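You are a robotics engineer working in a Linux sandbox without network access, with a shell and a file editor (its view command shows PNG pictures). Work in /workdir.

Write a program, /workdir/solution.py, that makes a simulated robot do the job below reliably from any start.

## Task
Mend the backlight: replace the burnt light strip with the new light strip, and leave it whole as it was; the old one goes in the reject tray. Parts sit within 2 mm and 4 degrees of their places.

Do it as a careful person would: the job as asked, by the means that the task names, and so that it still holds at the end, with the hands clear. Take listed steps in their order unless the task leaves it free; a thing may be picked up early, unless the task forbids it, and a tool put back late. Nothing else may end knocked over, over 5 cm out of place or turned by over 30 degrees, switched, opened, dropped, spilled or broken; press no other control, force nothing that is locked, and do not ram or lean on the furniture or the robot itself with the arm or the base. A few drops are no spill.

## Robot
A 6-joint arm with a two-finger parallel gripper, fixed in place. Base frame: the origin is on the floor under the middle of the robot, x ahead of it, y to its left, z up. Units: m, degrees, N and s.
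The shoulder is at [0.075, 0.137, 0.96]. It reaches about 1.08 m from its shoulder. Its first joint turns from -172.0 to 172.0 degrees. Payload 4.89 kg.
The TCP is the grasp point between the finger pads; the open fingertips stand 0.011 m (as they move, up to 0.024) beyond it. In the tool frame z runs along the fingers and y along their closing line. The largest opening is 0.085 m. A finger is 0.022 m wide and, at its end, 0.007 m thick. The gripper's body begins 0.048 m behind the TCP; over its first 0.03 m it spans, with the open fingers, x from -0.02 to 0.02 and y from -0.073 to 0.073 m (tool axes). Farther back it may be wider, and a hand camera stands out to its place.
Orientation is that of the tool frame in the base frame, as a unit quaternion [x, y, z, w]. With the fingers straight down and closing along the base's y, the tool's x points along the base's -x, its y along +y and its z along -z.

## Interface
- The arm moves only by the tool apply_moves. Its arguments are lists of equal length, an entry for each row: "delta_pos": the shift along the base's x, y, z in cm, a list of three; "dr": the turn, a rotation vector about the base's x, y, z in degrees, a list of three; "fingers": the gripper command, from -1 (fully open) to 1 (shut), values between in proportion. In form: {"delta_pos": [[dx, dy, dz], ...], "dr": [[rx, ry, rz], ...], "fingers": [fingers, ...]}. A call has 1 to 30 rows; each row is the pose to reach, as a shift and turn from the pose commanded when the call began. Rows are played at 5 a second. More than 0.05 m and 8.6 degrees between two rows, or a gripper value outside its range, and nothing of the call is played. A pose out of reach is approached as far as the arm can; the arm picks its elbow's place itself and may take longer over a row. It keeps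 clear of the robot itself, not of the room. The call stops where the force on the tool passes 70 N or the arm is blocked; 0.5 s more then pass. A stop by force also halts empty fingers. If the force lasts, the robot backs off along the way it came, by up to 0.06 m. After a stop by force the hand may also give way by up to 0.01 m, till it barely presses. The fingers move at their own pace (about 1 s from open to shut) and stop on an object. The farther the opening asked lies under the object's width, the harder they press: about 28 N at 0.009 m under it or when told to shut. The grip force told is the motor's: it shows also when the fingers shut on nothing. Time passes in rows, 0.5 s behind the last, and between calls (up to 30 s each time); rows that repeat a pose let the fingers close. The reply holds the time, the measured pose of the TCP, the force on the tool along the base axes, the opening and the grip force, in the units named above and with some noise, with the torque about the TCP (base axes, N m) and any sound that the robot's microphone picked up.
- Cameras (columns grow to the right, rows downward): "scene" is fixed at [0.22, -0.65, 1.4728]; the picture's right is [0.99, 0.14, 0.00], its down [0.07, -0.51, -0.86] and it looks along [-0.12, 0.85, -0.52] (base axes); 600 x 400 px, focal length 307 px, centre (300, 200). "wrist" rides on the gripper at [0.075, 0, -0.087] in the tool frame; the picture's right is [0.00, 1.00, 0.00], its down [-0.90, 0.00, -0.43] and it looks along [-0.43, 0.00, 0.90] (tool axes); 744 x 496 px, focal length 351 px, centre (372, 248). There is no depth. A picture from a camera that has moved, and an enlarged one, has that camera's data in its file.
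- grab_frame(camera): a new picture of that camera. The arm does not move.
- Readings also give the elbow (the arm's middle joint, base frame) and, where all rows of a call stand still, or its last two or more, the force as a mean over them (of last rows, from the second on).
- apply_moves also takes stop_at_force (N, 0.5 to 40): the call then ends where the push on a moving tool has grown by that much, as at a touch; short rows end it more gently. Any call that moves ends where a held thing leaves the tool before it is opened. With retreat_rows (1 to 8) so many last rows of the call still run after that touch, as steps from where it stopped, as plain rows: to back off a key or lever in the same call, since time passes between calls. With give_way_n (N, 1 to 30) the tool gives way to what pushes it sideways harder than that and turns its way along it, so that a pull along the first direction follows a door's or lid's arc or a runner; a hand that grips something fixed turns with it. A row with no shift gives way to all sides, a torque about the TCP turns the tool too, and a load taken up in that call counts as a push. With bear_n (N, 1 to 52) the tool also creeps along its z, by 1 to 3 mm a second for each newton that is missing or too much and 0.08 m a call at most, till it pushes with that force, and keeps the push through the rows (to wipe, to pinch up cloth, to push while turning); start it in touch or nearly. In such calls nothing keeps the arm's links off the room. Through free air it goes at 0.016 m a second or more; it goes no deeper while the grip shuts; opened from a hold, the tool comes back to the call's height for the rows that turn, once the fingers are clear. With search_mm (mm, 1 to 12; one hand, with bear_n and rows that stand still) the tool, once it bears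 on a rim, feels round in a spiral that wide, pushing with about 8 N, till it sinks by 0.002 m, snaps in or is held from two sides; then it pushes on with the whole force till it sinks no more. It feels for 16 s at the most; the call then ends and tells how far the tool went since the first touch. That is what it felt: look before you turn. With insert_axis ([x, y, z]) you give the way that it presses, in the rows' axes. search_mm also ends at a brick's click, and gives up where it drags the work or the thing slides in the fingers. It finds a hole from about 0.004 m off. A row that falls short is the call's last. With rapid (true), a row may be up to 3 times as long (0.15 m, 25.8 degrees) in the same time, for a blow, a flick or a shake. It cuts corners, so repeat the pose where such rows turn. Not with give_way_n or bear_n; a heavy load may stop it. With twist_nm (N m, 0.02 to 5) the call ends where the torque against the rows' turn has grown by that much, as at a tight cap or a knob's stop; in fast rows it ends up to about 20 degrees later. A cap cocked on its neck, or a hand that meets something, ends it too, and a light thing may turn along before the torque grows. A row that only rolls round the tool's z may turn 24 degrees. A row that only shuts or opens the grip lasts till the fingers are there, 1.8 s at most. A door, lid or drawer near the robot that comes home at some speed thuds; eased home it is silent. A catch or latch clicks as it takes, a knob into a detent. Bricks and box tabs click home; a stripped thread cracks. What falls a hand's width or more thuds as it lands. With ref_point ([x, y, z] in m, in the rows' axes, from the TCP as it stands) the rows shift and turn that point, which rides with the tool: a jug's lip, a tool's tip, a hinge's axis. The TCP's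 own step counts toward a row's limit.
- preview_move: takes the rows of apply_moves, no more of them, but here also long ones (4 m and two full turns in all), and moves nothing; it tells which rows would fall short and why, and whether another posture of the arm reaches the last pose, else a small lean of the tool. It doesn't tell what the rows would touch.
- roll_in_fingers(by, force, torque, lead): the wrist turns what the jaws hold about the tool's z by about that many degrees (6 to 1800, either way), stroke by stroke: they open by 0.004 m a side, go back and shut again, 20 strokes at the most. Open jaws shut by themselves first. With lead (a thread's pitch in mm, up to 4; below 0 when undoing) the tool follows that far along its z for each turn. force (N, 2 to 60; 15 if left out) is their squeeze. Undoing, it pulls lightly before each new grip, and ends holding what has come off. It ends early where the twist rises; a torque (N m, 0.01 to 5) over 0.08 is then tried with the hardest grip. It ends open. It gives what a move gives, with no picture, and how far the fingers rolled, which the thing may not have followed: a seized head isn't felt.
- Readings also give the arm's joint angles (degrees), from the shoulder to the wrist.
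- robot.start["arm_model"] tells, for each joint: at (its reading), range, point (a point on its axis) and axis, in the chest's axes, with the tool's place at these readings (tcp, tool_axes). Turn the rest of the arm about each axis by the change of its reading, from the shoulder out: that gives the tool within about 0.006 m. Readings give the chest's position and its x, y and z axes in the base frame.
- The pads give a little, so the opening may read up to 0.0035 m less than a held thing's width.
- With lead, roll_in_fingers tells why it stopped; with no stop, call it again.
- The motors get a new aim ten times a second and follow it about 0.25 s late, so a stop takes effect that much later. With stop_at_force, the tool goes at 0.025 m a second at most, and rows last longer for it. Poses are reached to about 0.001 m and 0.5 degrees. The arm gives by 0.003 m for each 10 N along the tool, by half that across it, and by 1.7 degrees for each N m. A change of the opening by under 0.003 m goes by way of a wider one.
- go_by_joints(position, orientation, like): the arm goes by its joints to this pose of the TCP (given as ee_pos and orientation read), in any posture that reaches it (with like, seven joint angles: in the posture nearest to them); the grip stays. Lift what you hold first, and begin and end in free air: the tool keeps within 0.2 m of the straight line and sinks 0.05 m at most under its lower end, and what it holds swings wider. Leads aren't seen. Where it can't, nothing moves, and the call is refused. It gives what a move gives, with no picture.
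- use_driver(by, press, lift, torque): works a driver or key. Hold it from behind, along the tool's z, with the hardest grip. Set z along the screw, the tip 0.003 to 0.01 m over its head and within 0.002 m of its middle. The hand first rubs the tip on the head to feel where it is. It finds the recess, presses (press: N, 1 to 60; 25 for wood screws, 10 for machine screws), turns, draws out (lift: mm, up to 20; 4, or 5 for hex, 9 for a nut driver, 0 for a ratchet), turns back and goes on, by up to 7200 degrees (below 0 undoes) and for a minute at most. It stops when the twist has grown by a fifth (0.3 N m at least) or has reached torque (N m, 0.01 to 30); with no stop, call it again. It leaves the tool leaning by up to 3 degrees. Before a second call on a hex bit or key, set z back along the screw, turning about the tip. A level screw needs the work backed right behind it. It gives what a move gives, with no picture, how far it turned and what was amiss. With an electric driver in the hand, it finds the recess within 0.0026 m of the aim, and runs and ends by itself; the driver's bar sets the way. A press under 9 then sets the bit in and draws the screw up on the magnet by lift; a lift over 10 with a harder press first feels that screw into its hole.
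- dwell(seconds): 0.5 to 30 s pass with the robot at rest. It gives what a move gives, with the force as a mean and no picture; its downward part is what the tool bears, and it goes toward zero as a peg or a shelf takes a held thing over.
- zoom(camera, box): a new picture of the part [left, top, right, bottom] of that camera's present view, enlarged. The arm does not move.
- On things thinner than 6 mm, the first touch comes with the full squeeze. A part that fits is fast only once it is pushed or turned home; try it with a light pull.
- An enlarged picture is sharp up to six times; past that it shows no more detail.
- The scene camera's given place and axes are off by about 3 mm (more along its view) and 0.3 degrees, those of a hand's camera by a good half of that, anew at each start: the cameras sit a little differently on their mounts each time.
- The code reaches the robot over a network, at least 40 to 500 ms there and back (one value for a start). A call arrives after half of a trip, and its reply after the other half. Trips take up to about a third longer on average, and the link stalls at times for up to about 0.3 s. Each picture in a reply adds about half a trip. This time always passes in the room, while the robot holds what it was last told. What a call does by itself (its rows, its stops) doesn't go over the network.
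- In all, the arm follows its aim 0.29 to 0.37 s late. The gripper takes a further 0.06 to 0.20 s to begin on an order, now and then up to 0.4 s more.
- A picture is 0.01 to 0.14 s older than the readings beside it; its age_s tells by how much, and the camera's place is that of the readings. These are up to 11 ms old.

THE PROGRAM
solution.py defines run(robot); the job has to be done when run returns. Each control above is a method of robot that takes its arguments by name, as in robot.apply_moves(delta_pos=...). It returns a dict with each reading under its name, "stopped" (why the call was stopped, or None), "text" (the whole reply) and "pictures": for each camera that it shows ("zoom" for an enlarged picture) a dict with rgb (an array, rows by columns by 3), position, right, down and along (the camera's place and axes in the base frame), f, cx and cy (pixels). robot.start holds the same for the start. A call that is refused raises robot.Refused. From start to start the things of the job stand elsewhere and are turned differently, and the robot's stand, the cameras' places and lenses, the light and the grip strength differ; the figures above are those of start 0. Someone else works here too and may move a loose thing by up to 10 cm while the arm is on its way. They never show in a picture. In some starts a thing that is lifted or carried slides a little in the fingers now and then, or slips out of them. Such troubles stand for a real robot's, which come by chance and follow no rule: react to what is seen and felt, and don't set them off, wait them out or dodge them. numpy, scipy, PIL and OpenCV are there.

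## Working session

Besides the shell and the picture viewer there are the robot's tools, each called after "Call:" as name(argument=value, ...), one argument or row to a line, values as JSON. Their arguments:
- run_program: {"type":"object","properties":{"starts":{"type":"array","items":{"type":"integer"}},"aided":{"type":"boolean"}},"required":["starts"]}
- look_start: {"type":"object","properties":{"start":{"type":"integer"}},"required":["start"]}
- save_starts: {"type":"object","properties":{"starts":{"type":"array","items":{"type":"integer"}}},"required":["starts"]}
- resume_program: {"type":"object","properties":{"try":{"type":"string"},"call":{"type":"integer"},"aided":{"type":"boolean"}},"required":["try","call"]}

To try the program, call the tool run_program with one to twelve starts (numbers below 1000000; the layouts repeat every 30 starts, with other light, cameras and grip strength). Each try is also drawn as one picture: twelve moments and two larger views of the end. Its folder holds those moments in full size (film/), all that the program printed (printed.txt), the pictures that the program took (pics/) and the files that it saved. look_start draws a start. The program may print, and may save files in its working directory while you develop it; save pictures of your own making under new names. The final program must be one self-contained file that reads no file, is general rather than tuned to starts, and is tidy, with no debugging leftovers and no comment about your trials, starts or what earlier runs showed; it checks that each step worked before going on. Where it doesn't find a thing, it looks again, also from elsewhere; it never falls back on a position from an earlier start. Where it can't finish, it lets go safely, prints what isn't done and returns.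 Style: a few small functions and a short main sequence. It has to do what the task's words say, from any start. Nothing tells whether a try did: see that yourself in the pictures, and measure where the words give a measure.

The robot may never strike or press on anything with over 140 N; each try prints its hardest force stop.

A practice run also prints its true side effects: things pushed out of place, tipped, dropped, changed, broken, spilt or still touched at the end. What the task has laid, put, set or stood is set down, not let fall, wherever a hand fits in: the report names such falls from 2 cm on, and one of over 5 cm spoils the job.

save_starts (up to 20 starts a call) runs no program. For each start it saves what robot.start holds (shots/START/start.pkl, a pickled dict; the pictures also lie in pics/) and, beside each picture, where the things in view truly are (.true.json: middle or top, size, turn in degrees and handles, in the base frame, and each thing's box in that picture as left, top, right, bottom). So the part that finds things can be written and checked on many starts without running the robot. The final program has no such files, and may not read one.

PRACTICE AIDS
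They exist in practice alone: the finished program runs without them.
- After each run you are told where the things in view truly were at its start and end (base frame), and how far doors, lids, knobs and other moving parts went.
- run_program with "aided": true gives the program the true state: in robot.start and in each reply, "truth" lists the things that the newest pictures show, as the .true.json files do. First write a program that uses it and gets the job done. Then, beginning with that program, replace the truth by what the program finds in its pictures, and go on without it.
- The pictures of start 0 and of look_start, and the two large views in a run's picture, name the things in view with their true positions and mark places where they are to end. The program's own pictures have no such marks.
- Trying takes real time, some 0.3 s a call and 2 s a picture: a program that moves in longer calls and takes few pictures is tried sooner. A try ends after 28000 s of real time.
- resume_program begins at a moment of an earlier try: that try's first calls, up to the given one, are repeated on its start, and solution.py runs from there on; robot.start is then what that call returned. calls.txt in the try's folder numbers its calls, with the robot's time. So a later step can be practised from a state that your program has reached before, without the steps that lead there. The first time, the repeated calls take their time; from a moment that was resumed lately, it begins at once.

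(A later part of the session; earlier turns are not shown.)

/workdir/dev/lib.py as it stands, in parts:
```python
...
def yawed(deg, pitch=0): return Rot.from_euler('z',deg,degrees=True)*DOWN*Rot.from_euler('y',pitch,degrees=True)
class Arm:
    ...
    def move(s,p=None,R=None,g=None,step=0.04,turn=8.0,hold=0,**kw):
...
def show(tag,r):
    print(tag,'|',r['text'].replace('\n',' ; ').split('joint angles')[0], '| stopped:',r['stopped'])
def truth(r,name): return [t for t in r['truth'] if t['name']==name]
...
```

```bash
cd /workdir/runs/004_start0; ls . pics film; cat calls.txt; head -c 3500 printed.txt
```

```text
.:
calls.txt
film
film.png
pics
printed.txt
solution.py

film:
00_0s.png
01_0s.png
02_6s.png
03_6s.png
04_6s.png
05_6s.png
06_13s.png
07_13s.png
08_13s.png
09_13s.png
10_13s.png
11_13s.png

pics:
000_scene.json
000_scene.png
000_wrist.json
000_wrist.png
002_wrist.json
002_wrist.png
003_zoom.json
003_zoom.png
004_zoom.json
004_zoom.png
005_zoom.json
005_zoom.png
006_zoom.json
006_zoom.png
009_wrist.json
009_wrist.png
011_wrist.json
011_wrist.png
013_wrist.json
013_wrist.png
016_wrist.json
016_wrist.png
1 3.6 s apply_moves
2 3.7 s grab_frame
3 3.8 s zoom
4 3.9 s zoom
5 3.9 s zoom
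6 4.0 s zoom
7 5.9 s apply_moves
8 5.9 s grab_frame
9 7.6 s apply_moves
10 7.7 s grab_frame
11 9.7 s apply_moves
12 9.8 s grab_frame
13 12.7 s apply_moves
14 12.7 s grab_frame
time_s: 3.6
ee_pos: [0.507, 0.5791, 1.018]
orientation: [-0.373, 0.903, 0.083, 0.198]
force: [0.3, 0.3, 0.4]
mean force: [0.17, 0.86, 0.15]
ft_torque: [-0.02, -0.04, 0.03]
width: 0.0849
gripper_force: 0.0
joint angles: [41.2, 23.0, 0.0, 90.4, 138.1, 88.4, -3.4]
elbow: [0.1836, 0.1148, 1.3498]
joints allow a turn about the tool's z of: [170.0, -170.0]
chest position: [0.0001, 0.0002, 0.9599]
chest axes: [[1.0, 0.0001, 0.0], [-0.0001, 1.0, 0.0], [0.0, 0.0, 1.0]]
dict_keys(['stopped', 'text', 'time_s', 'ee_pos', 'orientation', 'force', 'mean force', 'ft_torque', 'width', 'gripper_force', 'joint angles', 'elbow', "joints allow a turn about the tool's z of", 'chest position', 'chest axes', 'truth', 'pictures']) dict_keys([])
taken
2.92 times; it has an f, cx and cy of its own {'position': array([0.4313, 0.5046, 1.0657]), 'right': array([-0.7074,  0.7068,  0.0014]), 'down': array([0.4519, 0.4508, 0.7698]), 'along': array([ 0.5435,  0.5452, -0.6384]), 'f': 1023.5, 'cx': 713.4, 'cy': 548.5, 'age_s': 0.038, 'rgb': (496, 744, 3)}
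2.92 times; it has an f, cx and cy of its own {'position': array([0.4313, 0.5046, 1.0657]), 'right': array([-0.7074,  0.7069,  0.0014]), 'down': array([0.4519, 0.4507, 0.7698]), 'along': array([ 0.5435,  0.5452, -0.6383]), 'f': 1023.5, 'cx': 42.3, 'cy': 548.5, 'age_s': 0.051, 'rgb': (496, 744, 3)}
2.92 times; it has an f, cx and cy of its own {'position': array([0.4313, 0.5046, 1.0657]), 'right': array([-0.7074,  0.7068,  0.0014]), 'down': array([0.4519, 0.4508, 0.7698]), 'along': array([ 0.5435,  0.5452, -0.6383]), 'f': 1023.5, 'cx': 713.4, 'cy': 140.0, 'age_s': 0.041, 'rgb': (496, 744, 3)}
2.92 times; it has an f, cx and cy of its own {'position': array([0.4313, 0.5046, 1.0657]), 'right': array([-0.7074,  0.7068,  0.0013]), 'down': array([0.4518, 0.4508, 0.7698]), 'along': array([ 0.5435,  0.5452, -0.6383]), 'f': 1023.5, 'cx': 42.3, 'cy': 140.0, 'age_s': 0.054, 'rgb': (496, 744, 3)}
a | time_s: 5.9 ; ee_pos: [0.4991, 0.5706, 0.8997] ; orientation: [-0.383, 0.924, -0.001, 0.0] ; force: [-0.1, -0.2, -0.3] ; mean force: [-0.41, -0.33, -0.21] ; ft_torque: [-0.01, 0.01, -0.01] ; width: 0.0849 ; gripper_force: 0.1 ;  | stopped: None
{'name': 'light strip', 'centre': [0.477, 0.548, 0.779], 'size': [0.27, 0.016, 0.01], 'yaw': -45.0, 'tilt': 0, 'foot_top_z': [0.774, 0.784]}
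{'name': 'new light strip', 'centre': [0.339, 0.771, 0.757], 'size': [0.27, 0.016, 0.01], 'yaw': 45.0, 'tilt': 0, 'foot_top_z': [0.752, 0.762]}
{'name': 'light strip', 'centre': [0.562, 0.633, 0.779], 'size': [0.27, 0.016, 0.01], 'yaw': -45.0, 'tilt': 0, 'foot_top_z': [0.774, 0.784]}
{'name': 'support pin', 'centre': [0.419, 0.606, 0.783], 'size': [0.014, 0.014, 0.027], 'yaw': -45.0, 'tilt': 0, 'foot_top_z': [0.769, 0.796]}
{'name': 'support pin', 'centre': [0.536, 0.49, 0.783], 'size': [0.014, 0.014, 0.027], 'yaw': -45.0, 'tilt': 0, 'foot_top_z': [0.769, 0.796]}
{'name': 'support pin', 'centre': [0.461, 0.649, 0.783], 'size': [0.014, 0.014, 0.027], 'yaw': -45.0, 'tilt': 0, 'foot_top_z': [0.769, 0.796]}
{'name': 'support pin', 'centre': [0.578, 0.532, 0.783], 'size': [0.014, 0.014, 0.027], 'yaw': -45.0, 'tilt': 0, 'foot_top_z': [0.769, 0.796]}
{'name': 'support pin', 'centre': [0.504, 0.691, 0.783], 'size': [0.014, 0.014, 0.027], 'yaw': -45.0, 'tilt': 0, 'foot_top_z': [0.769, 0.796]}
{'name': 'support pin', 'centre': [0.62, 0.575, 0.783], 'size': [0.014, 0.014, 0.027], 'yaw': -45.0, 'tilt': 0, 'foot_top_z': [0.769, 0.796]}
{'name': 'burnt light strip', 'cent
```

View /workdir/runs/004_start0/pics/002_wrist.png

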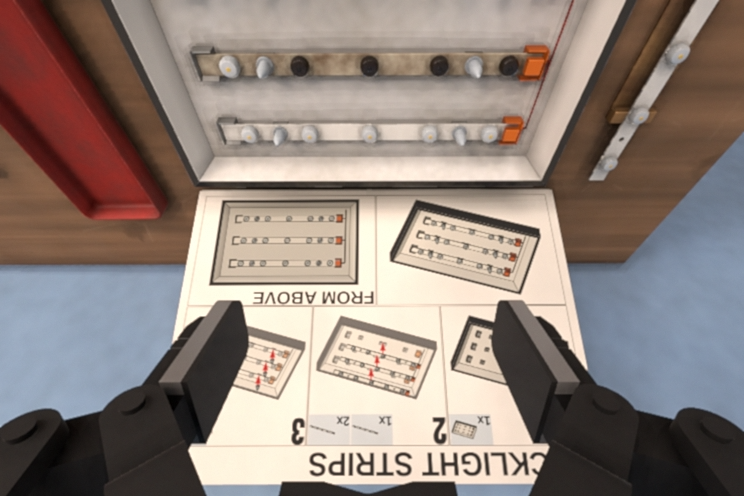

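```bash
cd /workdir; cat > mont.py <<'E'
import sys
from PIL import Image, ImageDraw
out=sys.argv[1]; cols=int(sys.argv[2]); w=int(sys.argv[3]); fs=sys.argv[4:]
h=w*2//3
M=Image.new('RGB',(w*cols,h*((len(fs)+cols-1)//cols)))
for i,f in enumerate(fs):
    im=Image.open(f).convert('RGB'); im.thumbnail((w,h)) if im.width>w or im.height>h else None
    ImageDraw.Draw(im).text((3,3),'/'.join(f.split('/')[-3::2]),fill=(255,255,0))
    M.paste(im,(i%cols*w,i//cols*h))
M.save(out)
E
python3 mont.py /tmp/a.png 2 744 runs/004_start0/pics/*zoom.png; python3 mont.py /tmp/b.png 2 744 runs/004_start0/pics/{009,011,013,016}_wrist.png
```

```text
(no output)
```

View /tmp/a.png

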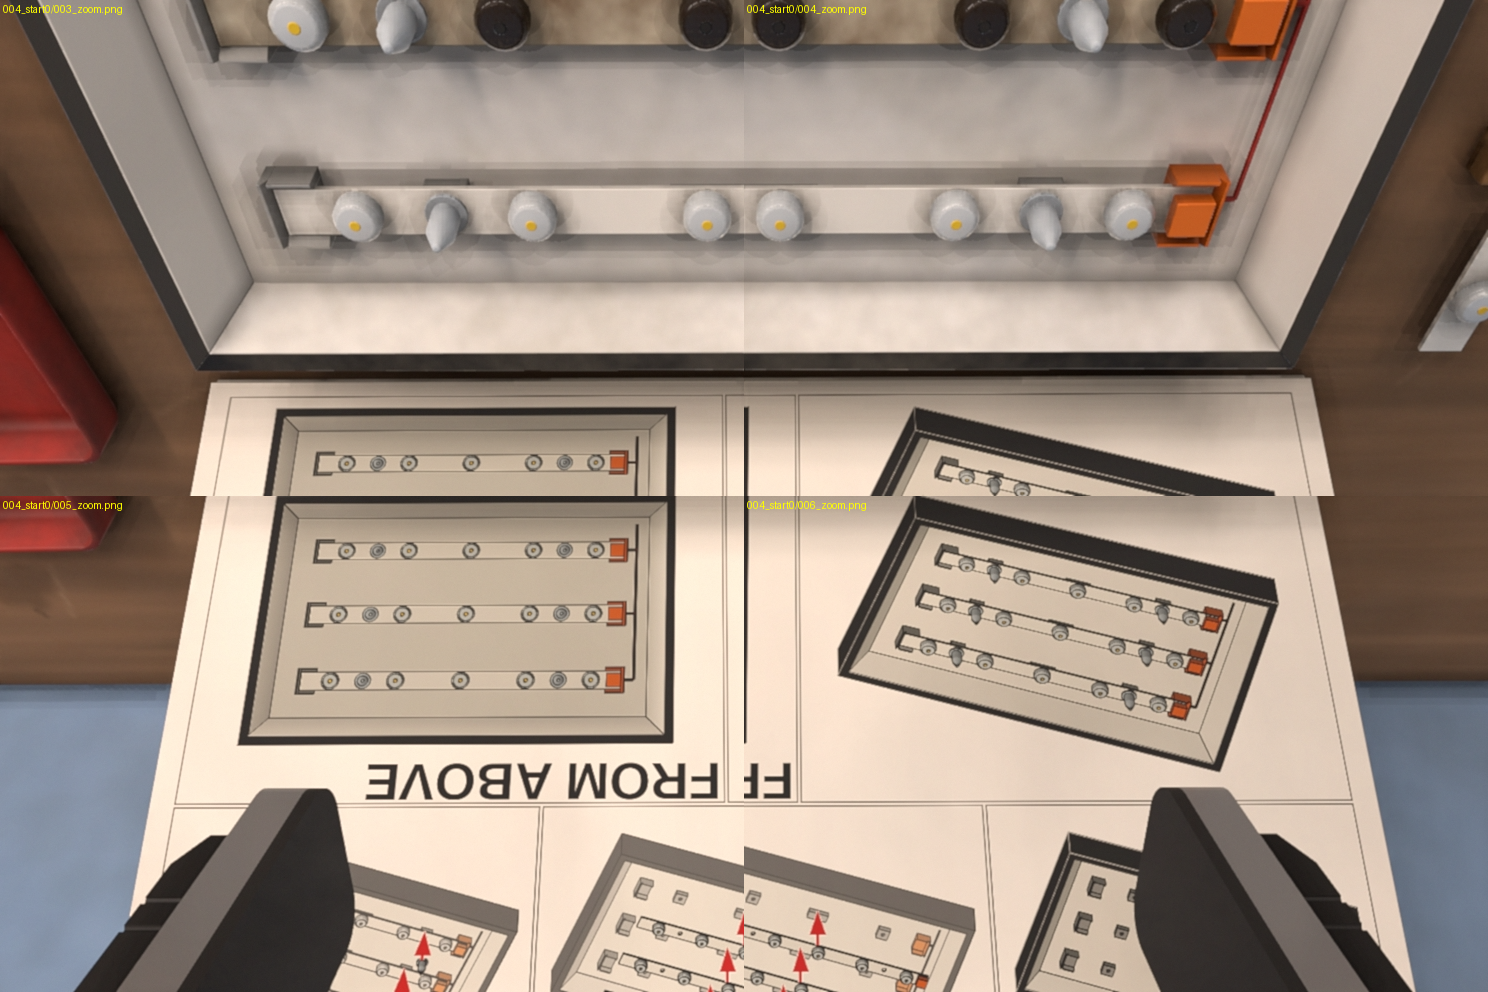

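View /tmp/b.png

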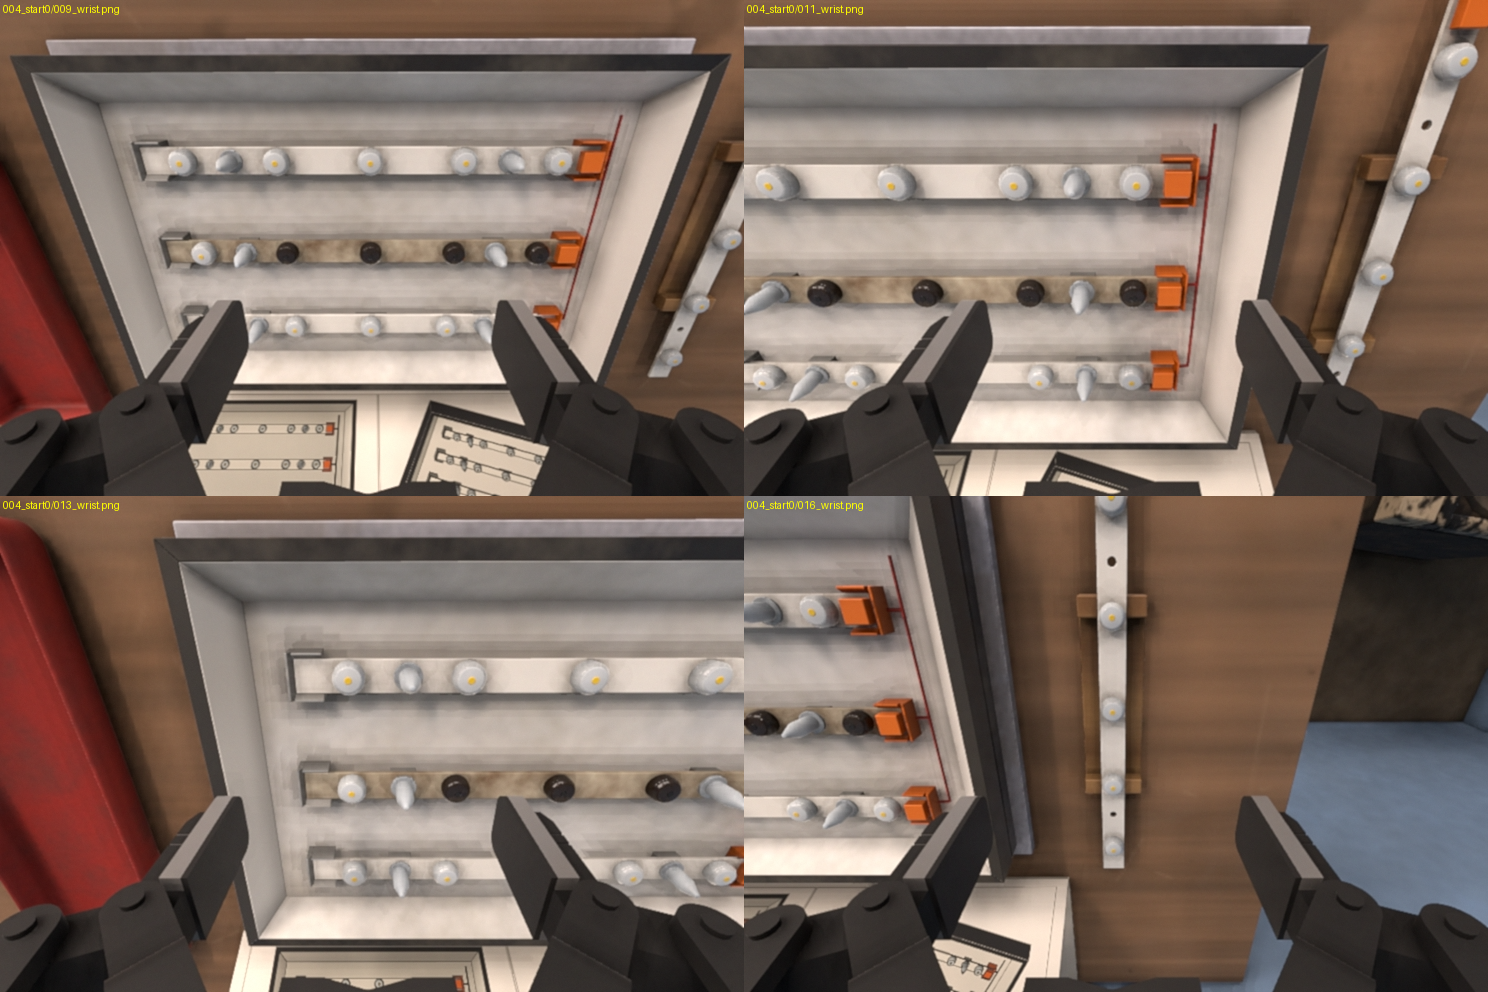

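```bash
cd /workdir; cat >> dev/lib.py <<'E'
def proj(pic,P):
    d=np.asarray(P,float)-pic['position']; z=d@pic['along']
    return np.stack([pic['cx']+pic['f']*(d@pic['right'])/z, pic['cy']+pic['f']*(d@pic['down'])/z],-1)
def grab(robot,cam='wrist'): return robot.grab_frame(camera=cam)['pictures'][cam]
def zoomat(robot,pic,P,k=6,cam='wrist'):
    x,y=proj(pic,P); H,W=pic['rgb'].shape[:2]; w,h=W/k,H/k
    x=np.clip(x,w/2,W-w/2); y=np.clip(y,h/2,H-h/2)
    return robot.zoom(camera=cam,box=[int(round(v)) for v in (x-w/2,y-h/2,x+w/2,y+h/2)])['pictures']['zoom']
E
cat > dev/e2.py <<'E'
def run(robot):
    a=Arm(robot)
    c=np.array(truth(robot.start,'burnt light strip')[0]['centre'])
    r=a.move(c+0.09*V+0.27*Z,yawed(45,-45),hold=2); show('a',r)
    pic=grab(robot)
    for du in (-0.08,0,0.08,0.16):
        zoomat(robot,pic,c+0.27*V+0.17*Z+du*U,4)
    r=a.move(c-0.03*V+0.12*Z,yawed(45),hold=2); show('a',r)
    r=a.move(c-0.05*V-0.1*U+0.035*Z,yawed(45,-30),hold=2); show('a',r)
    pic=grab(robot)
    zoomat(robot,pic,c-0.0825*U)
    zoomat(robot,pic,c-0.13*U)
    zoomat(robot,pic,c-0.0825*U-0.06*V,4)
    zoomat(robot,pic,c-0.13*U-0.06*V,4)
    zoomat(robot,pic,c-0.06*V,4)
    r=a.move(c-0.05*V+0.1*U+0.035*Z,yawed(45,-30),hold=2); show('a',r)
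    pic=grab(robot)
    zoomat(robot,pic,c+0.13*U-0.06*V,4)
    r=a.move(c+0.1*Z,yawed(45),hold=2)
    r=a.move(c-0.06*U+0.04*Z,yawed(-45),hold=2)
    pic=grab(robot)
    zoomat(robot,pic,c-0.0825*U)
    zoomat(robot,pic,c-0.13*U,4)
    r=a.move(c+0.19*U+0.04*Z,yawed(-45),hold=2)
    pic=grab(robot)
    zoomat(robot,pic,c+0.13*U,4)
    r=a.move(c+0.1*Z,yawed(45),hold=2)
    n=c-0.255*U-0.022*Z
    r=a.move(n+0.1*Z,yawed(45),hold=2)
    r=a.move(n+0.06*Z-0.01*V,yawed(45),hold=2)
    pic=grab(robot)
    zoomat(robot,pic,n-0.0825*V)
    r=a.move(n+0.06*Z-0.1*V,yawed(45),hold=2)
    pic=grab(robot)
    zoomat(robot,pic,n-0.0825*V)
    zoomat(robot,pic,n-0.13*V)
E
cat dev/lib.py dev/e2.py > solution.py
```

```text
(no output)
```

Call:
run_program(
  starts=[0],
  aided=true,
)

```text
start 0: the program ran to its end; ended at 29 s after 34 calls; force stops 0; side effects: none; picture: runs/005_start0/film.png
truly, at the start (base frame, m): light strip middle [0.477, 0.548, 0.779], turned -45.0 degrees; new light strip middle [0.339, 0.771, 0.757], turned 45.0 degrees; light strip middle [0.562, 0.633, 0.779], turned -45.0 degrees; support pin middle [0.536, 0.49, 0.783], turned -45.0 degrees; burnt light strip middle [0.52, 0.591, 0.779], turned -45.0 degrees; reject tray top [0.753, 0.399, 0.744], turned -44.0 degrees; green plug middle [0.741, 0.204, 0.745], turned -45.0 degrees; yellow plug middle [0.773, 0.172, 0.745], turned -45.0 degrees; red plug middle [0.805, 0.14, 0.745], turned -45.0 degrees
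truly, at the end (base frame, m): light strip middle [0.477, 0.548, 0.779], turned -45.0 degrees; new light strip middle [0.339, 0.771, 0.757], turned 45.0 degrees; light strip middle [0.562, 0.633, 0.779], turned -45.0 degrees; support pin middle [0.419, 0.606, 0.783], turned -45.0 degrees; burnt light strip middle [0.52, 0.591, 0.779], turned -45.0 degrees; reject tray top [0.753, 0.399, 0.744], turned -44.0 degrees; backlight panel middle [0.52, 0.591, 0.769], turned -45.0 degrees; leaflet middle [0.677, 0.757, 0.883], turned -45.0 degrees
a | time_s: 4.0 ; ee_pos: [0.5838, 0.6562, 1.047] ; orientation: [-0.353, 0.854, 0.146, 0.354] ; force: [0.4, 0.4, 0.3] ; mean force: [0.33, 0.82, 0.33] ; ft_torque: [-0.02, -0.04, 0.03] ; width: 0.0849 ; gripper_force: 0.0 ;  | stopped: None
a | time_s: 6.7 ; ee_pos: [0.5013, 0.5686, 0.9018] ; orientation: [-0.383, 0.924, 0.001, 0.0] ; force: [-0.1, -0.2, -0.2] ; mean force: [-0.71, -0.61, -0.21] ; ft_torque: [-0.01, 0.01, -0.01] ; width: 0.0849 ; gripper_force: 0.1 ;  | stopped: None
a | time_s: 8.5 ; ee_pos: [0.4162, 0.6282, 0.8165] ; orientation: [-0.369, 0.893, 0.097, 0.24] ; force: [-0.4, -0.3, 0.1] ; mean force: [-0.24, 0.06, 0.46] ; ft_torque: [0.03, 0.0, 0.01] ; width: 0.0849 ; gripper_force: 0.0 ;  | stopped: None
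a | time_s: 11.1 ; ee_pos: [0.5563, 0.4868, 0.8155] ; orientation: [-0.369, 0.893, 0.099, 0.239] ; force: [0.0, -0.4, -1.5] ; mean force: [0.3, -0.47, 0.02] ; ft_torque: [0.0, 0.05, 0.0] ; width: 0.0849 ; gripper_force: 0.0 ;  | stopped: None
```

```bash
cd /workdir; ls runs/005_start0/pics/*.png | xargs -n1 basename | tr '\n' ' '; z=(runs/005_start0/pics/*zoom.png); python3 mont.py /tmp/a.png 2 600 ${z[@]:0:4}; python3 mont.py /tmp/b.png 3 600 ${z[@]:4:12}; python3 -c "
from PIL import Image
Image.open('/tmp/a.png').rotate(180).save('/tmp/a.png')"
```

```text
000_scene.png 000_wrist.png 002_wrist.png 003_zoom.png 004_zoom.png 005_zoom.png 006_zoom.png 010_wrist.png 011_zoom.png 012_zoom.png 013_zoom.png 014_zoom.png 015_zoom.png 017_wrist.png 018_zoom.png 022_wrist.png 023_zoom.png 024_zoom.png 027_wrist.png 028_zoom.png 033_wrist.png 034_zoom.png 036_wrist.png 037_zoom.png 038_zoom.png 
```

View /tmp/a.png

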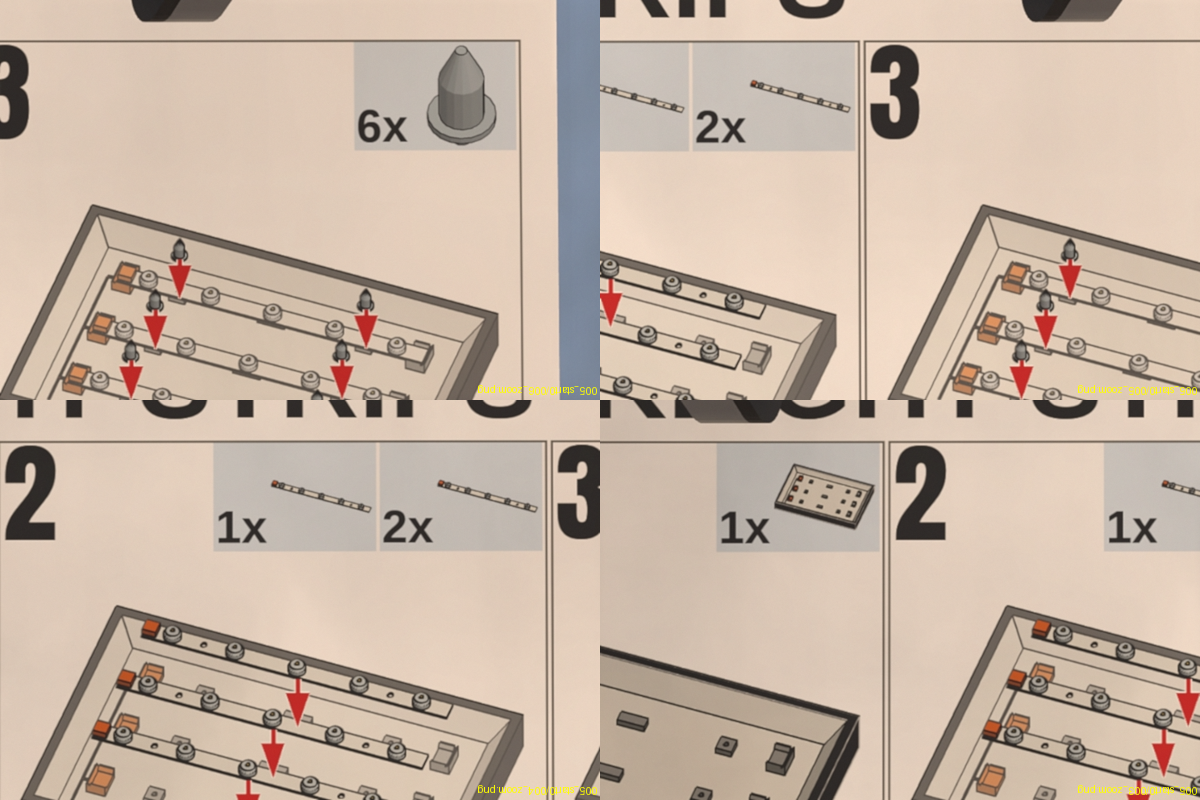

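View /tmp/b.png

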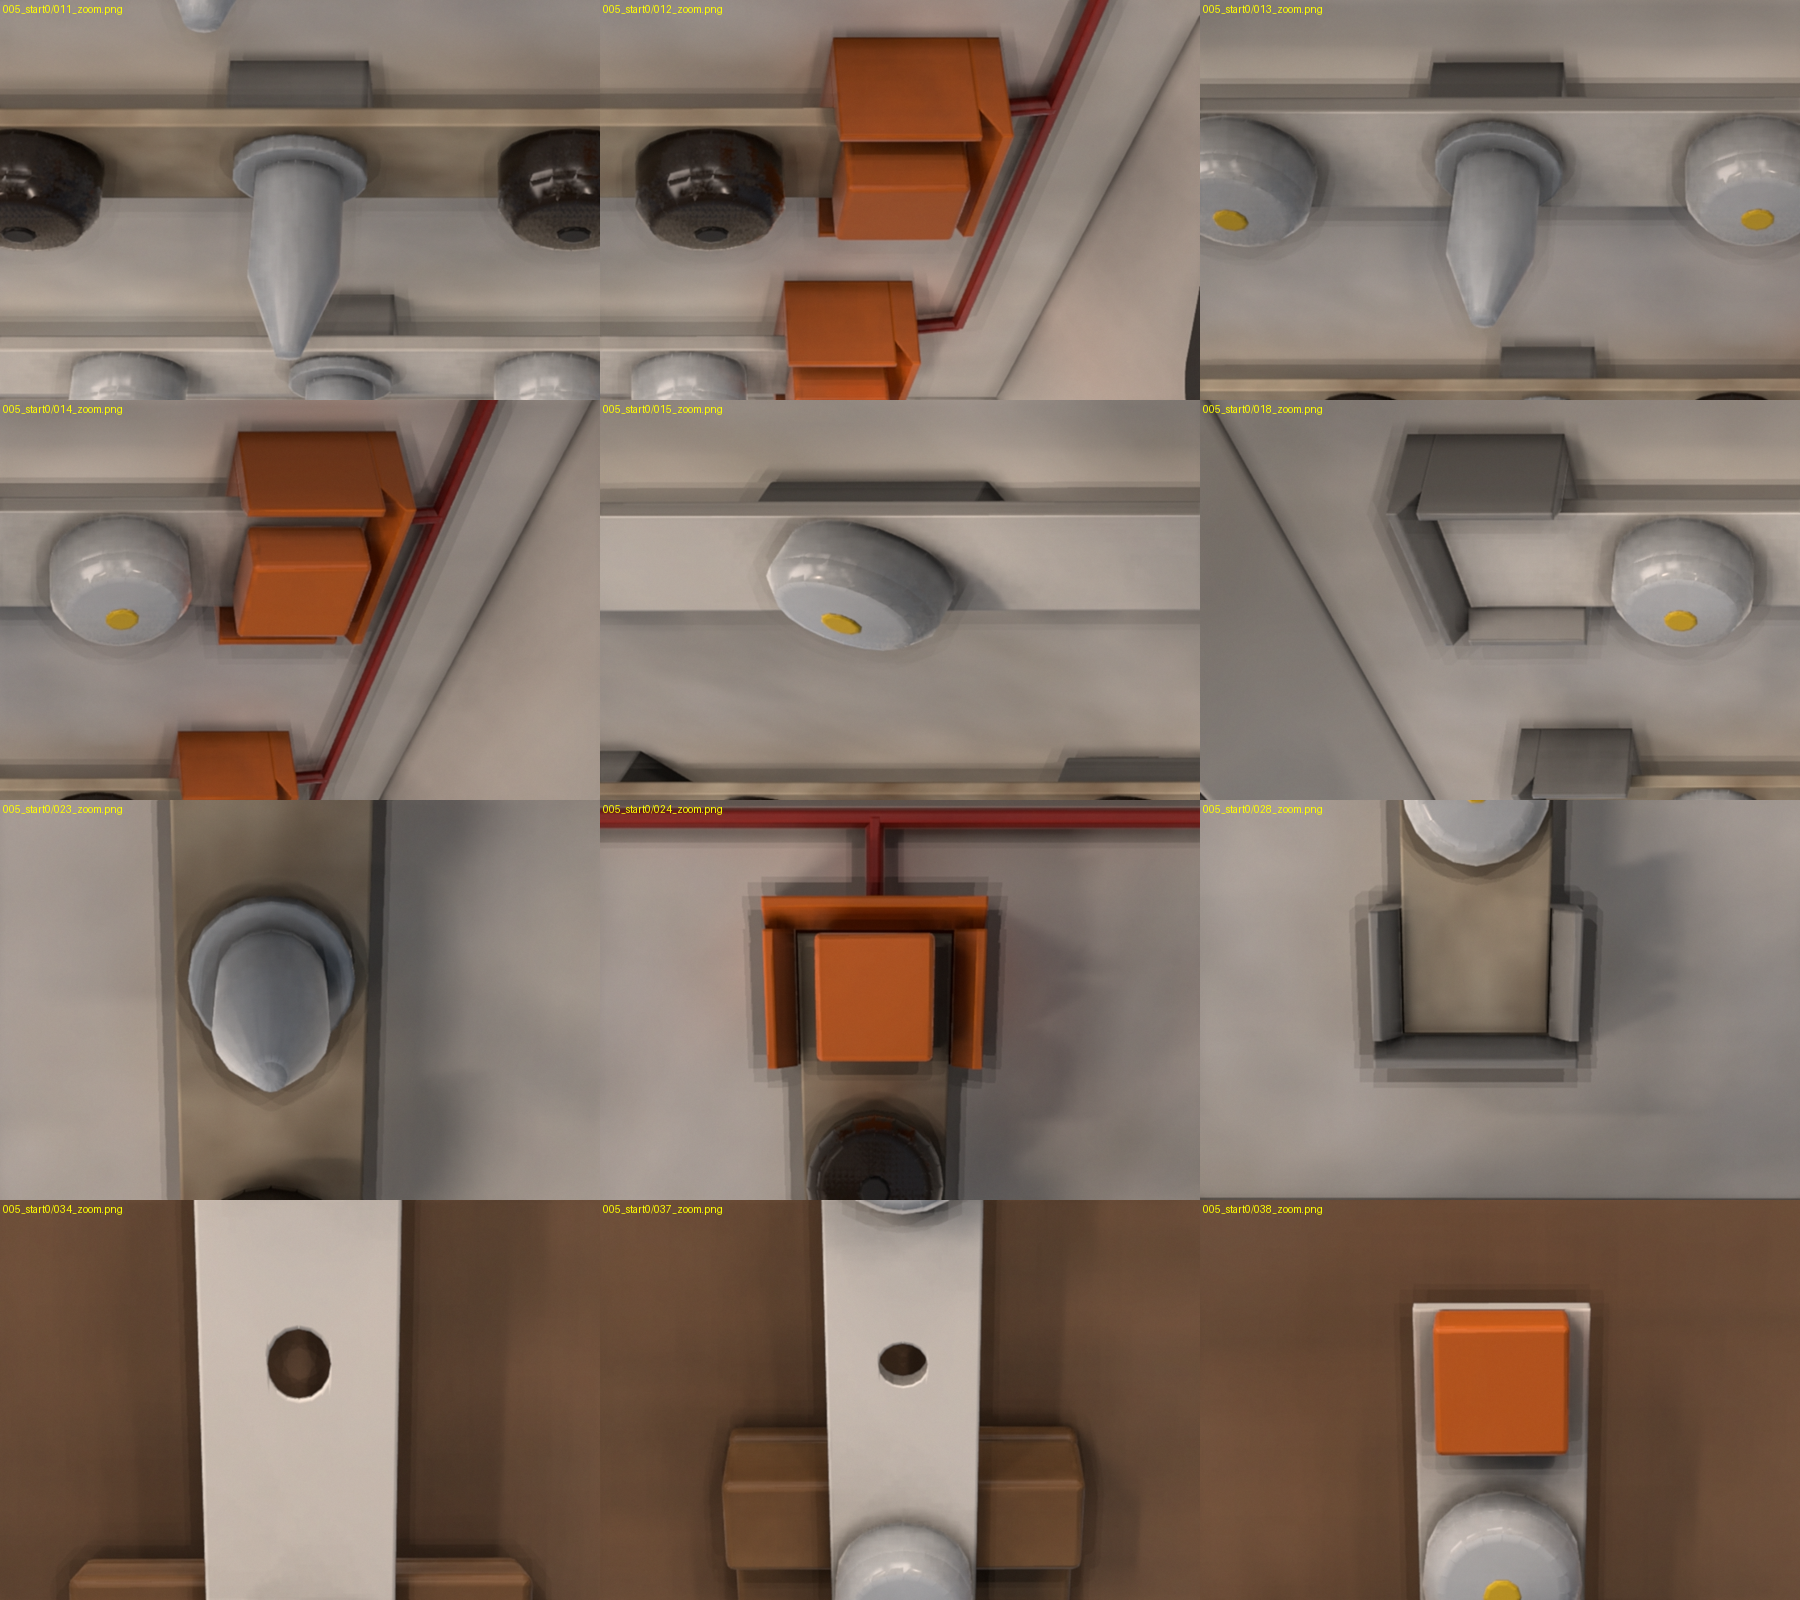

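```bash
cd /workdir; cat >> dev/lib.py <<'E'
def opening(w): return float(np.clip(1-2*w/0.085,-1,1))
def loc(p,c): d=np.array(p)-c; return np.round([d@U*1000,d@V*1000,p[2]*1000],2)
def fl(f): f=np.array(f); return np.round([f@U,f@V,f[2]],1)
def st(tag,r,c,R=None):
    e='' if R is None else np.round((Rot.from_quat(r['orientation'])*R.inv()).as_rotvec(degrees=True),2)
    extra=[l for l in r['text'].split('\n') if l.split(':')[0] not in ('time_s','ee_pos','orientation','force','mean force','ft_torque','width','gripper_force','joint angles','elbow','chest position','chest axes',"joints allow a turn about the tool's z of")]
    print(tag,r['time_s'],loc(r['ee_pos'],c),e,'F',fl(r.get('mean force',r['force'])),'T',r['ft_torque'],'w',r['width'],r['gripper_force'],r['stopped'] or '',extra or '')
def settle(a,p,R,c,n=3,verbose=True):
    r=a.move(p,R,hold=2)
    for i in range(n):
        if verbose: st(' settle',r,c,R)
        e=p-np.array(r['ee_pos']); eR=R*Rot.from_quat(r['orientation']).inv()
        if np.linalg.norm(e)<0.0002: break
        r=a.move(a.p+e,eR*a.R,hold=2)
    if verbose: st(' settled',r,c,R)
    return r
E
cat > dev/e3.py <<'E'
def run(robot):
    a=Arm(robot)
    c=np.array([0.5197,0.5906,0.0])
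    R=yawed(-45)
    a.move(c+0.92*Z,R,g=-1,hold=2)
    # calibration views
    for yaw,pitch,off in ((-45,0,0*U+0.88*Z),(0,0,0.85*Z),(45,0,0.87*Z),(45,-25,0.85*Z),(45,20,0.86*Z-0.03*V),(135,0,0.86*Z),(135,20,0.86*Z),(45,0,0.83*Z-0.05*U),(-45,20,0.85*Z+0.05*U),(-45,-20,0.85*Z)):
        r=a.move(c+off,yawed(yaw,pitch),hold=2); st('v',r,c,a.R)
        r=robot.dwell(seconds=1); st(' dw',r,c,a.R)
        pic=grab(robot)
    p=c-0.0825*U
    a.move(p+0.84*Z,R,g=opening(0.022),hold=2)
    settle(a,p+0.83*Z,R,c)
    pic=grab(robot); zoomat(robot,pic,p+0.79*Z,3)
    r=a.move(a.p-0.026*Z,step=0.005,hold=2,stop_at_force=4); st('down',r,c,R)
    pic=grab(robot); zoomat(robot,pic,p+0.78*Z,5)
    r=a.move(g=1,hold=5); st('shut',r,c,R)
    pic=grab(robot); zoomat(robot,pic,p+0.78*Z,5)
    for i in range(14):
        r=a.move(a.p+0.001*Z,hold=2); st('up',r,c,R)
    pic=grab(robot); zoomat(robot,pic,np.array(r['ee_pos'])-0.024*Z,5)
    r=a.move(a.p+0.02*Z,hold=2); st('up',r,c,R)
    pic=grab(robot); zoomat(robot,pic,np.array(r['ee_pos'])-0.024*Z,5); zoomat(robot,pic,p+0.776*Z,6)
    r=robot.grab_frame(camera='wrist')
    for t in truth(r,'support pin'): print(t)
    pic=grab(robot,'scene'); zoomat(robot,pic,a.p-0.024*Z,8,'scene')
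E
cat dev/lib.py dev/e3.py > solution.py
```

```text
(no output)
```

Call:
run_program(
  starts=[0],
  aided=true,
)

```text
start 0: the program ran to its end; ended at 74 s after 66 calls; force stops 0; side effects: bl pin2 is still touched; picture: runs/006_start0/film.png
truly, at the start (base frame, m): light strip middle [0.477, 0.548, 0.779], turned -45.0 degrees; new light strip middle [0.339, 0.771, 0.757], turned 45.0 degrees; light strip middle [0.562, 0.633, 0.779], turned -45.0 degrees; support pin middle [0.536, 0.49, 0.783], turned -45.0 degrees; burnt light strip middle [0.52, 0.591, 0.779], turned -45.0 degrees; reject tray top [0.753, 0.399, 0.744], turned -44.0 degrees; green plug middle [0.741, 0.204, 0.745], turned -45.0 degrees; yellow plug middle [0.773, 0.172, 0.745], turned -45.0 degrees; red plug middle [0.805, 0.14, 0.745], turned -45.0 degrees
truly, at the end (base frame, m): light strip middle [0.478, 0.549, 0.779], turned -45.0 degrees; new light strip middle [0.339, 0.771, 0.757], turned 45.0 degrees; light strip middle [0.563, 0.633, 0.779], turned -45.0 degrees; support pin middle [0.42, 0.607, 0.783], turned -45.0 degrees; support pin middle [0.536, 0.49, 0.783], turned -45.0 degrees; support pin middle [0.462, 0.651, 0.816], turned -45.0 degrees; support pin middle [0.578, 0.532, 0.783], turned -45.0 degrees; support pin middle [0.505, 0.692, 0.783], turned -45.0 degrees; burnt light strip middle [0.52, 0.591, 0.779], turned -45.0 degrees; reject tray top [0.753, 0.399, 0.744], turned -44.0 degrees; backlight panel middle [0.52, 0.591, 0.769], turned -45.0 degrees; leaflet middle [0.677, 0.757, 0.883], turned -45.0 degrees; reject tray middle [0.753, 0.399, 0.753], turned -44.0 degrees
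30.1 ] [-0.19  0.45 -0.03] F [-0.  -0.4  0.4] T [-0.05, 0.0, -0.03] w 0.0222 0.1  
down 52.1 [-83.72   2.83 805.1 ] [-0.19  0.45 -0.03] F [-0.1  0.2 -0.2] T [-0.01, 0.0, 0.01] w 0.0222 0.1  
shut 54.9 [-83.58   1.41 805.3 ] [-0.4   0.54 -0.03] F [ 0.2 -3.5  1.3] T [-0.12, 0.1, 0.0] w 0.0092 27.6  
up 56.3 [-83.58   1.41 805.3 ] [-0.4   0.54 -0.03] F [ 0.2 -4.1  1.7] T [-0.08, 0.08, 0.02] w 0.0092 27.8  
up 57.5 [-83.58   1.41 805.3 ] [-0.4   0.54 -0.03] F [ 1.  -3.3 -1. ] T [-0.1, 0.07, 0.02] w 0.0092 27.8  
up 58.8 [-83.44   1.41 805.3 ] [-0.31  0.75  0.08] F [-1.8 -3.1 -2.8] T [0.03, 0.12, 0.01] w 0.0092 27.8  
up 60.0 [-83.3    1.84 805.7 ] [-0.46  0.69 -0.03] F [-1.7 -2.8 -5.2] T [-0.01, 0.04, -0.01] w 0.0092 28.1  
up 61.2 [-83.37   2.05 807.5 ] [-0.25  0.6  -0.03] F [-1.  -2.1 -5.8] T [-0.04, 0.07, 0.0] w 0.0092 27.8  
up 62.5 [-83.3    1.98 811.9 ] [-0.14  0.55 -0.03] F [-1.6 -3.1 -2.3] T [-0.03, 0.12, -0.04] w 0.0092 28.1  ['heard: pop']
up 63.7 [-83.3    1.84 812.4 ] [-0.08  0.41 -0.03] F [-0.3 -1.4  0.5] T [-0.04, -0.01, 0.03] w 0.0092 27.9  
up 65.0 [-83.44   1.84 812.9 ] [-0.34  0.39 -0.03] F [ 1.1 -1.7  0. ] T [-0.09, -0.02, 0.02] w 0.0092 27.5  
up 66.2 [-83.16   2.69 813.8 ] [-0.08  0.41 -0.03] F [ 0.5 -0.3 -0. ] T [-0.01, -0.03, 0.01] w 0.0092 27.5  
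up 67.4 [-83.09   2.62 813.7 ] [-0.19  0.45 -0.03] F [-0.3 -0.   0.2] T [0.0, 0.01, -0.03] w 0.0092 27.4  
up 68.7 [-83.09   2.47 815.8 ] [-0.19  0.45 -0.03] F [ 0.2 -0.1  0.1] T [0.01, 0.0, -0.01] w 0.0092 27.3  
up 69.9 [-83.09   2.47 815.8 ] [-0.19  0.45 -0.03] F [ 0.3 -0.2  0.3] T [-0.02, -0.02, 0.0] w 0.0092 28.1  
up 71.1 [-83.16   2.4  816.8 ] [-0.19  0.45 -0.03] F [-0.2 -0.   0. ] T [0.0, 0.0, -0.01] w 0.0092 28.0  
up 72.4 [-83.09   2.47 818.  ] [-0.19  0.45 -0.03] F [ 0.1 -0.1  0. ] T [0.0, -0.04, -0.01] w 0.0092 27.9  
up 73.8 [-84.71   2.12 838.5 ] [ 0.09  0.21 -0.03] F [-0.3 -0.1  0.3] T [0.01, 0.06, 0.02] w 0.0092 27.3  
{'name': 'support pin', 'centre': [0.42, 0.607, 0.783], 'size': [0.014, 0.014, 0.027], 'yaw': -45.0, 'tilt': 0, 'foot_top_z': [0.769, 0.796]}
{'name': 'support pin', 'centre': [0.462, 0.651, 0.816], 'size': [0.014, 0.014, 0.027], 'yaw': -45.0, 'tilt': 2, 'foot_top_z': [0.802, 0.83]}
{'name': 'support pin', 'centre': [0.578, 0.532, 0.783], 'size': [0.014, 0.014, 0.027], 'yaw': -45.0, 'tilt': 0, 'foot_top_z': [0.769, 0.796]}
{'name': 'support pin', 'centre': [0.505, 0.692, 0.783], 'size': [0.014, 0.014, 0.027], 'yaw': -45.0, 'tilt': 0, 'foot_top_z': [0.769, 0.796]}
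```

```bash
cd /workdir; head -27 runs/006_start0/printed.txt; z=(runs/006_start0/pics/*zoom.png); w=(runs/006_start0/pics/*wrist.png); python3 mont.py /tmp/a.png 3 600 ${z[@]} ${w[-1]}
```

```text
v 5.3 [-6.400e-01 -6.400e-01  8.801e+02] [-0.06  0.15  0.08] F [-0.1 -0.1 -0.2] T [0.01, -0.01, -0.02] w 0.0849 0.0  
 dw 6.8 [-6.400e-01 -6.400e-01  8.802e+02] [-0.06  0.15  0.08] F [ 0.1 -0.   0.2] T [-0.02, -0.03, -0.01] w 0.0849 0.0  
v 9.1 [-4.200e-01  7.100e-01  8.509e+02] [-0.11  0.11 -0.11] F [ 0.  -0.1 -0.3] T [-0.01, -0.03, 0.01] w 0.0849 0.0  
 dw 10.7 [-4.200e-01  7.100e-01  8.509e+02] [-0.11  0.11 -0.11] F [-0.   0.1  0. ] T [-0.02, -0.06, 0.0] w 0.0849 0.1  
v 13.0 [0.000e+00 2.800e-01 8.704e+02] [0.   0.   0.03] F [0.1 0.1 0. ] T [0.0, -0.04, 0.01] w 0.0849 0.1  
 dw 14.6 [0.000e+00 2.800e-01 8.704e+02] [ 0.    0.   -0.08] F [-0.   0.2 -0.1] T [-0.03, -0.01, 0.0] w 0.0849 0.0  
v 16.5 [-7.8e-01 -7.8e-01  8.5e+02] [ 0.08  0.18 -0.07] F [ 0.3 -0.1  0.4] T [-0.02, 0.0, -0.01] w 0.0849 0.0  
 dw 18.0 [-7.800e-01 -7.800e-01  8.501e+02] [ 0.08  0.18 -0.07] F [-0.  -0.1  0.1] T [-0.03, 0.01, -0.03] w 0.0849 0.2  
v 20.4 [-7.800e-01 -3.048e+01  8.595e+02] [ 0.09 -0.14 -0.09] F [-0.1 -0.4  0.1] T [0.01, -0.01, -0.02] w 0.0849 0.0  
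 dw 21.9 [-7.100e-01 -3.041e+01  8.594e+02] [ 0.09 -0.14 -0.09] F [ 0.3 -0.2  0.2] T [0.02, 0.01, -0.02] w 0.0849 0.0  
v 25.4 [ 1.400e-01 -5.700e-01  8.599e+02] [-0.11  0.04  0.08] F [-0.1  0.  -0.3] T [-0.04, 0.04, -0.02] w 0.0849 0.1  
 dw 27.0 [ 2.100e-01 -6.400e-01  8.599e+02] [-0.11  0.04  0.08] F [-0.1 -0.1 -0.1] T [-0.01, 0.0, -0.02] w 0.0849 0.1  
v 28.7 [ 2.800e-01 -2.800e-01  8.602e+02] [ 0.11 -0.11  0.13] F [ 0.2 -0.2  0. ] T [-0.01, -0.04, 0.02] w 0.0849 0.0  
 dw 30.2 [ 2.800e-01 -2.800e-01  8.602e+02] [ 0.03 -0.08  0.01] F [ 0.1  0.3 -0.1] T [0.01, -0.02, -0.02] w 0.0849 0.0  
v 33.8 [-49.71  -0.92 830.3 ] [-0.04  0.11 -0.08] F [-0.2  0.1  0.2] T [-0.04, 0.0, -0.02] w 0.0849 0.0  
 dw 35.3 [-49.71  -0.92 830.3 ] [-0.04  0.11  0.03] F [-0.   0.1  0.2] T [-0.03, -0.01, 0.04] w 0.0849 0.1  
v 38.8 [5.013e+01 7.000e-02 8.503e+02] [-0.07 -0.03 -0.  ] F [ 0.2 -0.3  0. ] T [0.05, 0.01, 0.0] w 0.0849 0.0  
 dw 40.4 [ 50.06   0.   850.1 ] [-0.07 -0.03 -0.  ] F [-0.1  0.1 -0.3] T [-0.04, -0.05, 0.0] w 0.0849 0.2  
v 42.7 [-7.000e-02 -3.500e-01  8.499e+02] [-0.01  0.18  0.08] F [ 0.1 -0.2  0.1] T [0.0, 0.02, -0.02] w 0.0849 0.2  
 dw 44.2 [-7.000e-02 -3.500e-01  8.499e+02] [-0.01  0.18  0.08] F [-0.1 -0.1  0.1] T [0.02, 0.04, -0.01] w 0.0849 0.1  
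 settle 47.2 [-80.82  -3.04 828.6 ] [-0.04 -0.11 -0.03] F [-0.4  0.2  0. ] T [-0.01, -0.03, 0.02] w 0.0222 0.1  
 settle 48.4 [-8.344e+01  5.700e-01  8.307e+02] [-0.04 -0.11 -0.03] F [ 0.4 -0.2  0.1] T [0.0, -0.02, 0.0] w 0.0222 0.0  
 settle 49.7 [-82.59  -0.   830.1 ] [-0.19  0.45 -0.03] F [-0.  -0.4  0.4] T [-0.05, 0.0, -0.03] w 0.0222 0.1  
 settled 49.7 [-82.59  -0.   830.1 ] [-0.19  0.45 -0.03] F [-0.  -0.4  0.4] T [-0.05, 0.0, -0.03] w 0.0222 0.1  
down 52.1 [-83.72   2.83 805.1 ] [-0.19  0.45 -0.03] F [-0.1  0.2 -0.2] T [-0.01, 0.0, 0.01] w 0.0222 0.1  
shut 54.9 [-83.58   1.41 805.3 ] [-0.4   0.54 -0.03] F [ 0.2 -3.5  1.3] T [-0.12, 0.1, 0.0] w 0.0092 27.6  
up 56.3 [-83.58   1.41 805.3 ] [-0.4   0.54 -0.03] F [ 0.2 -4.1  1.7] T [-0.08, 0.08, 0.02] w 0.0092 27.8  
```

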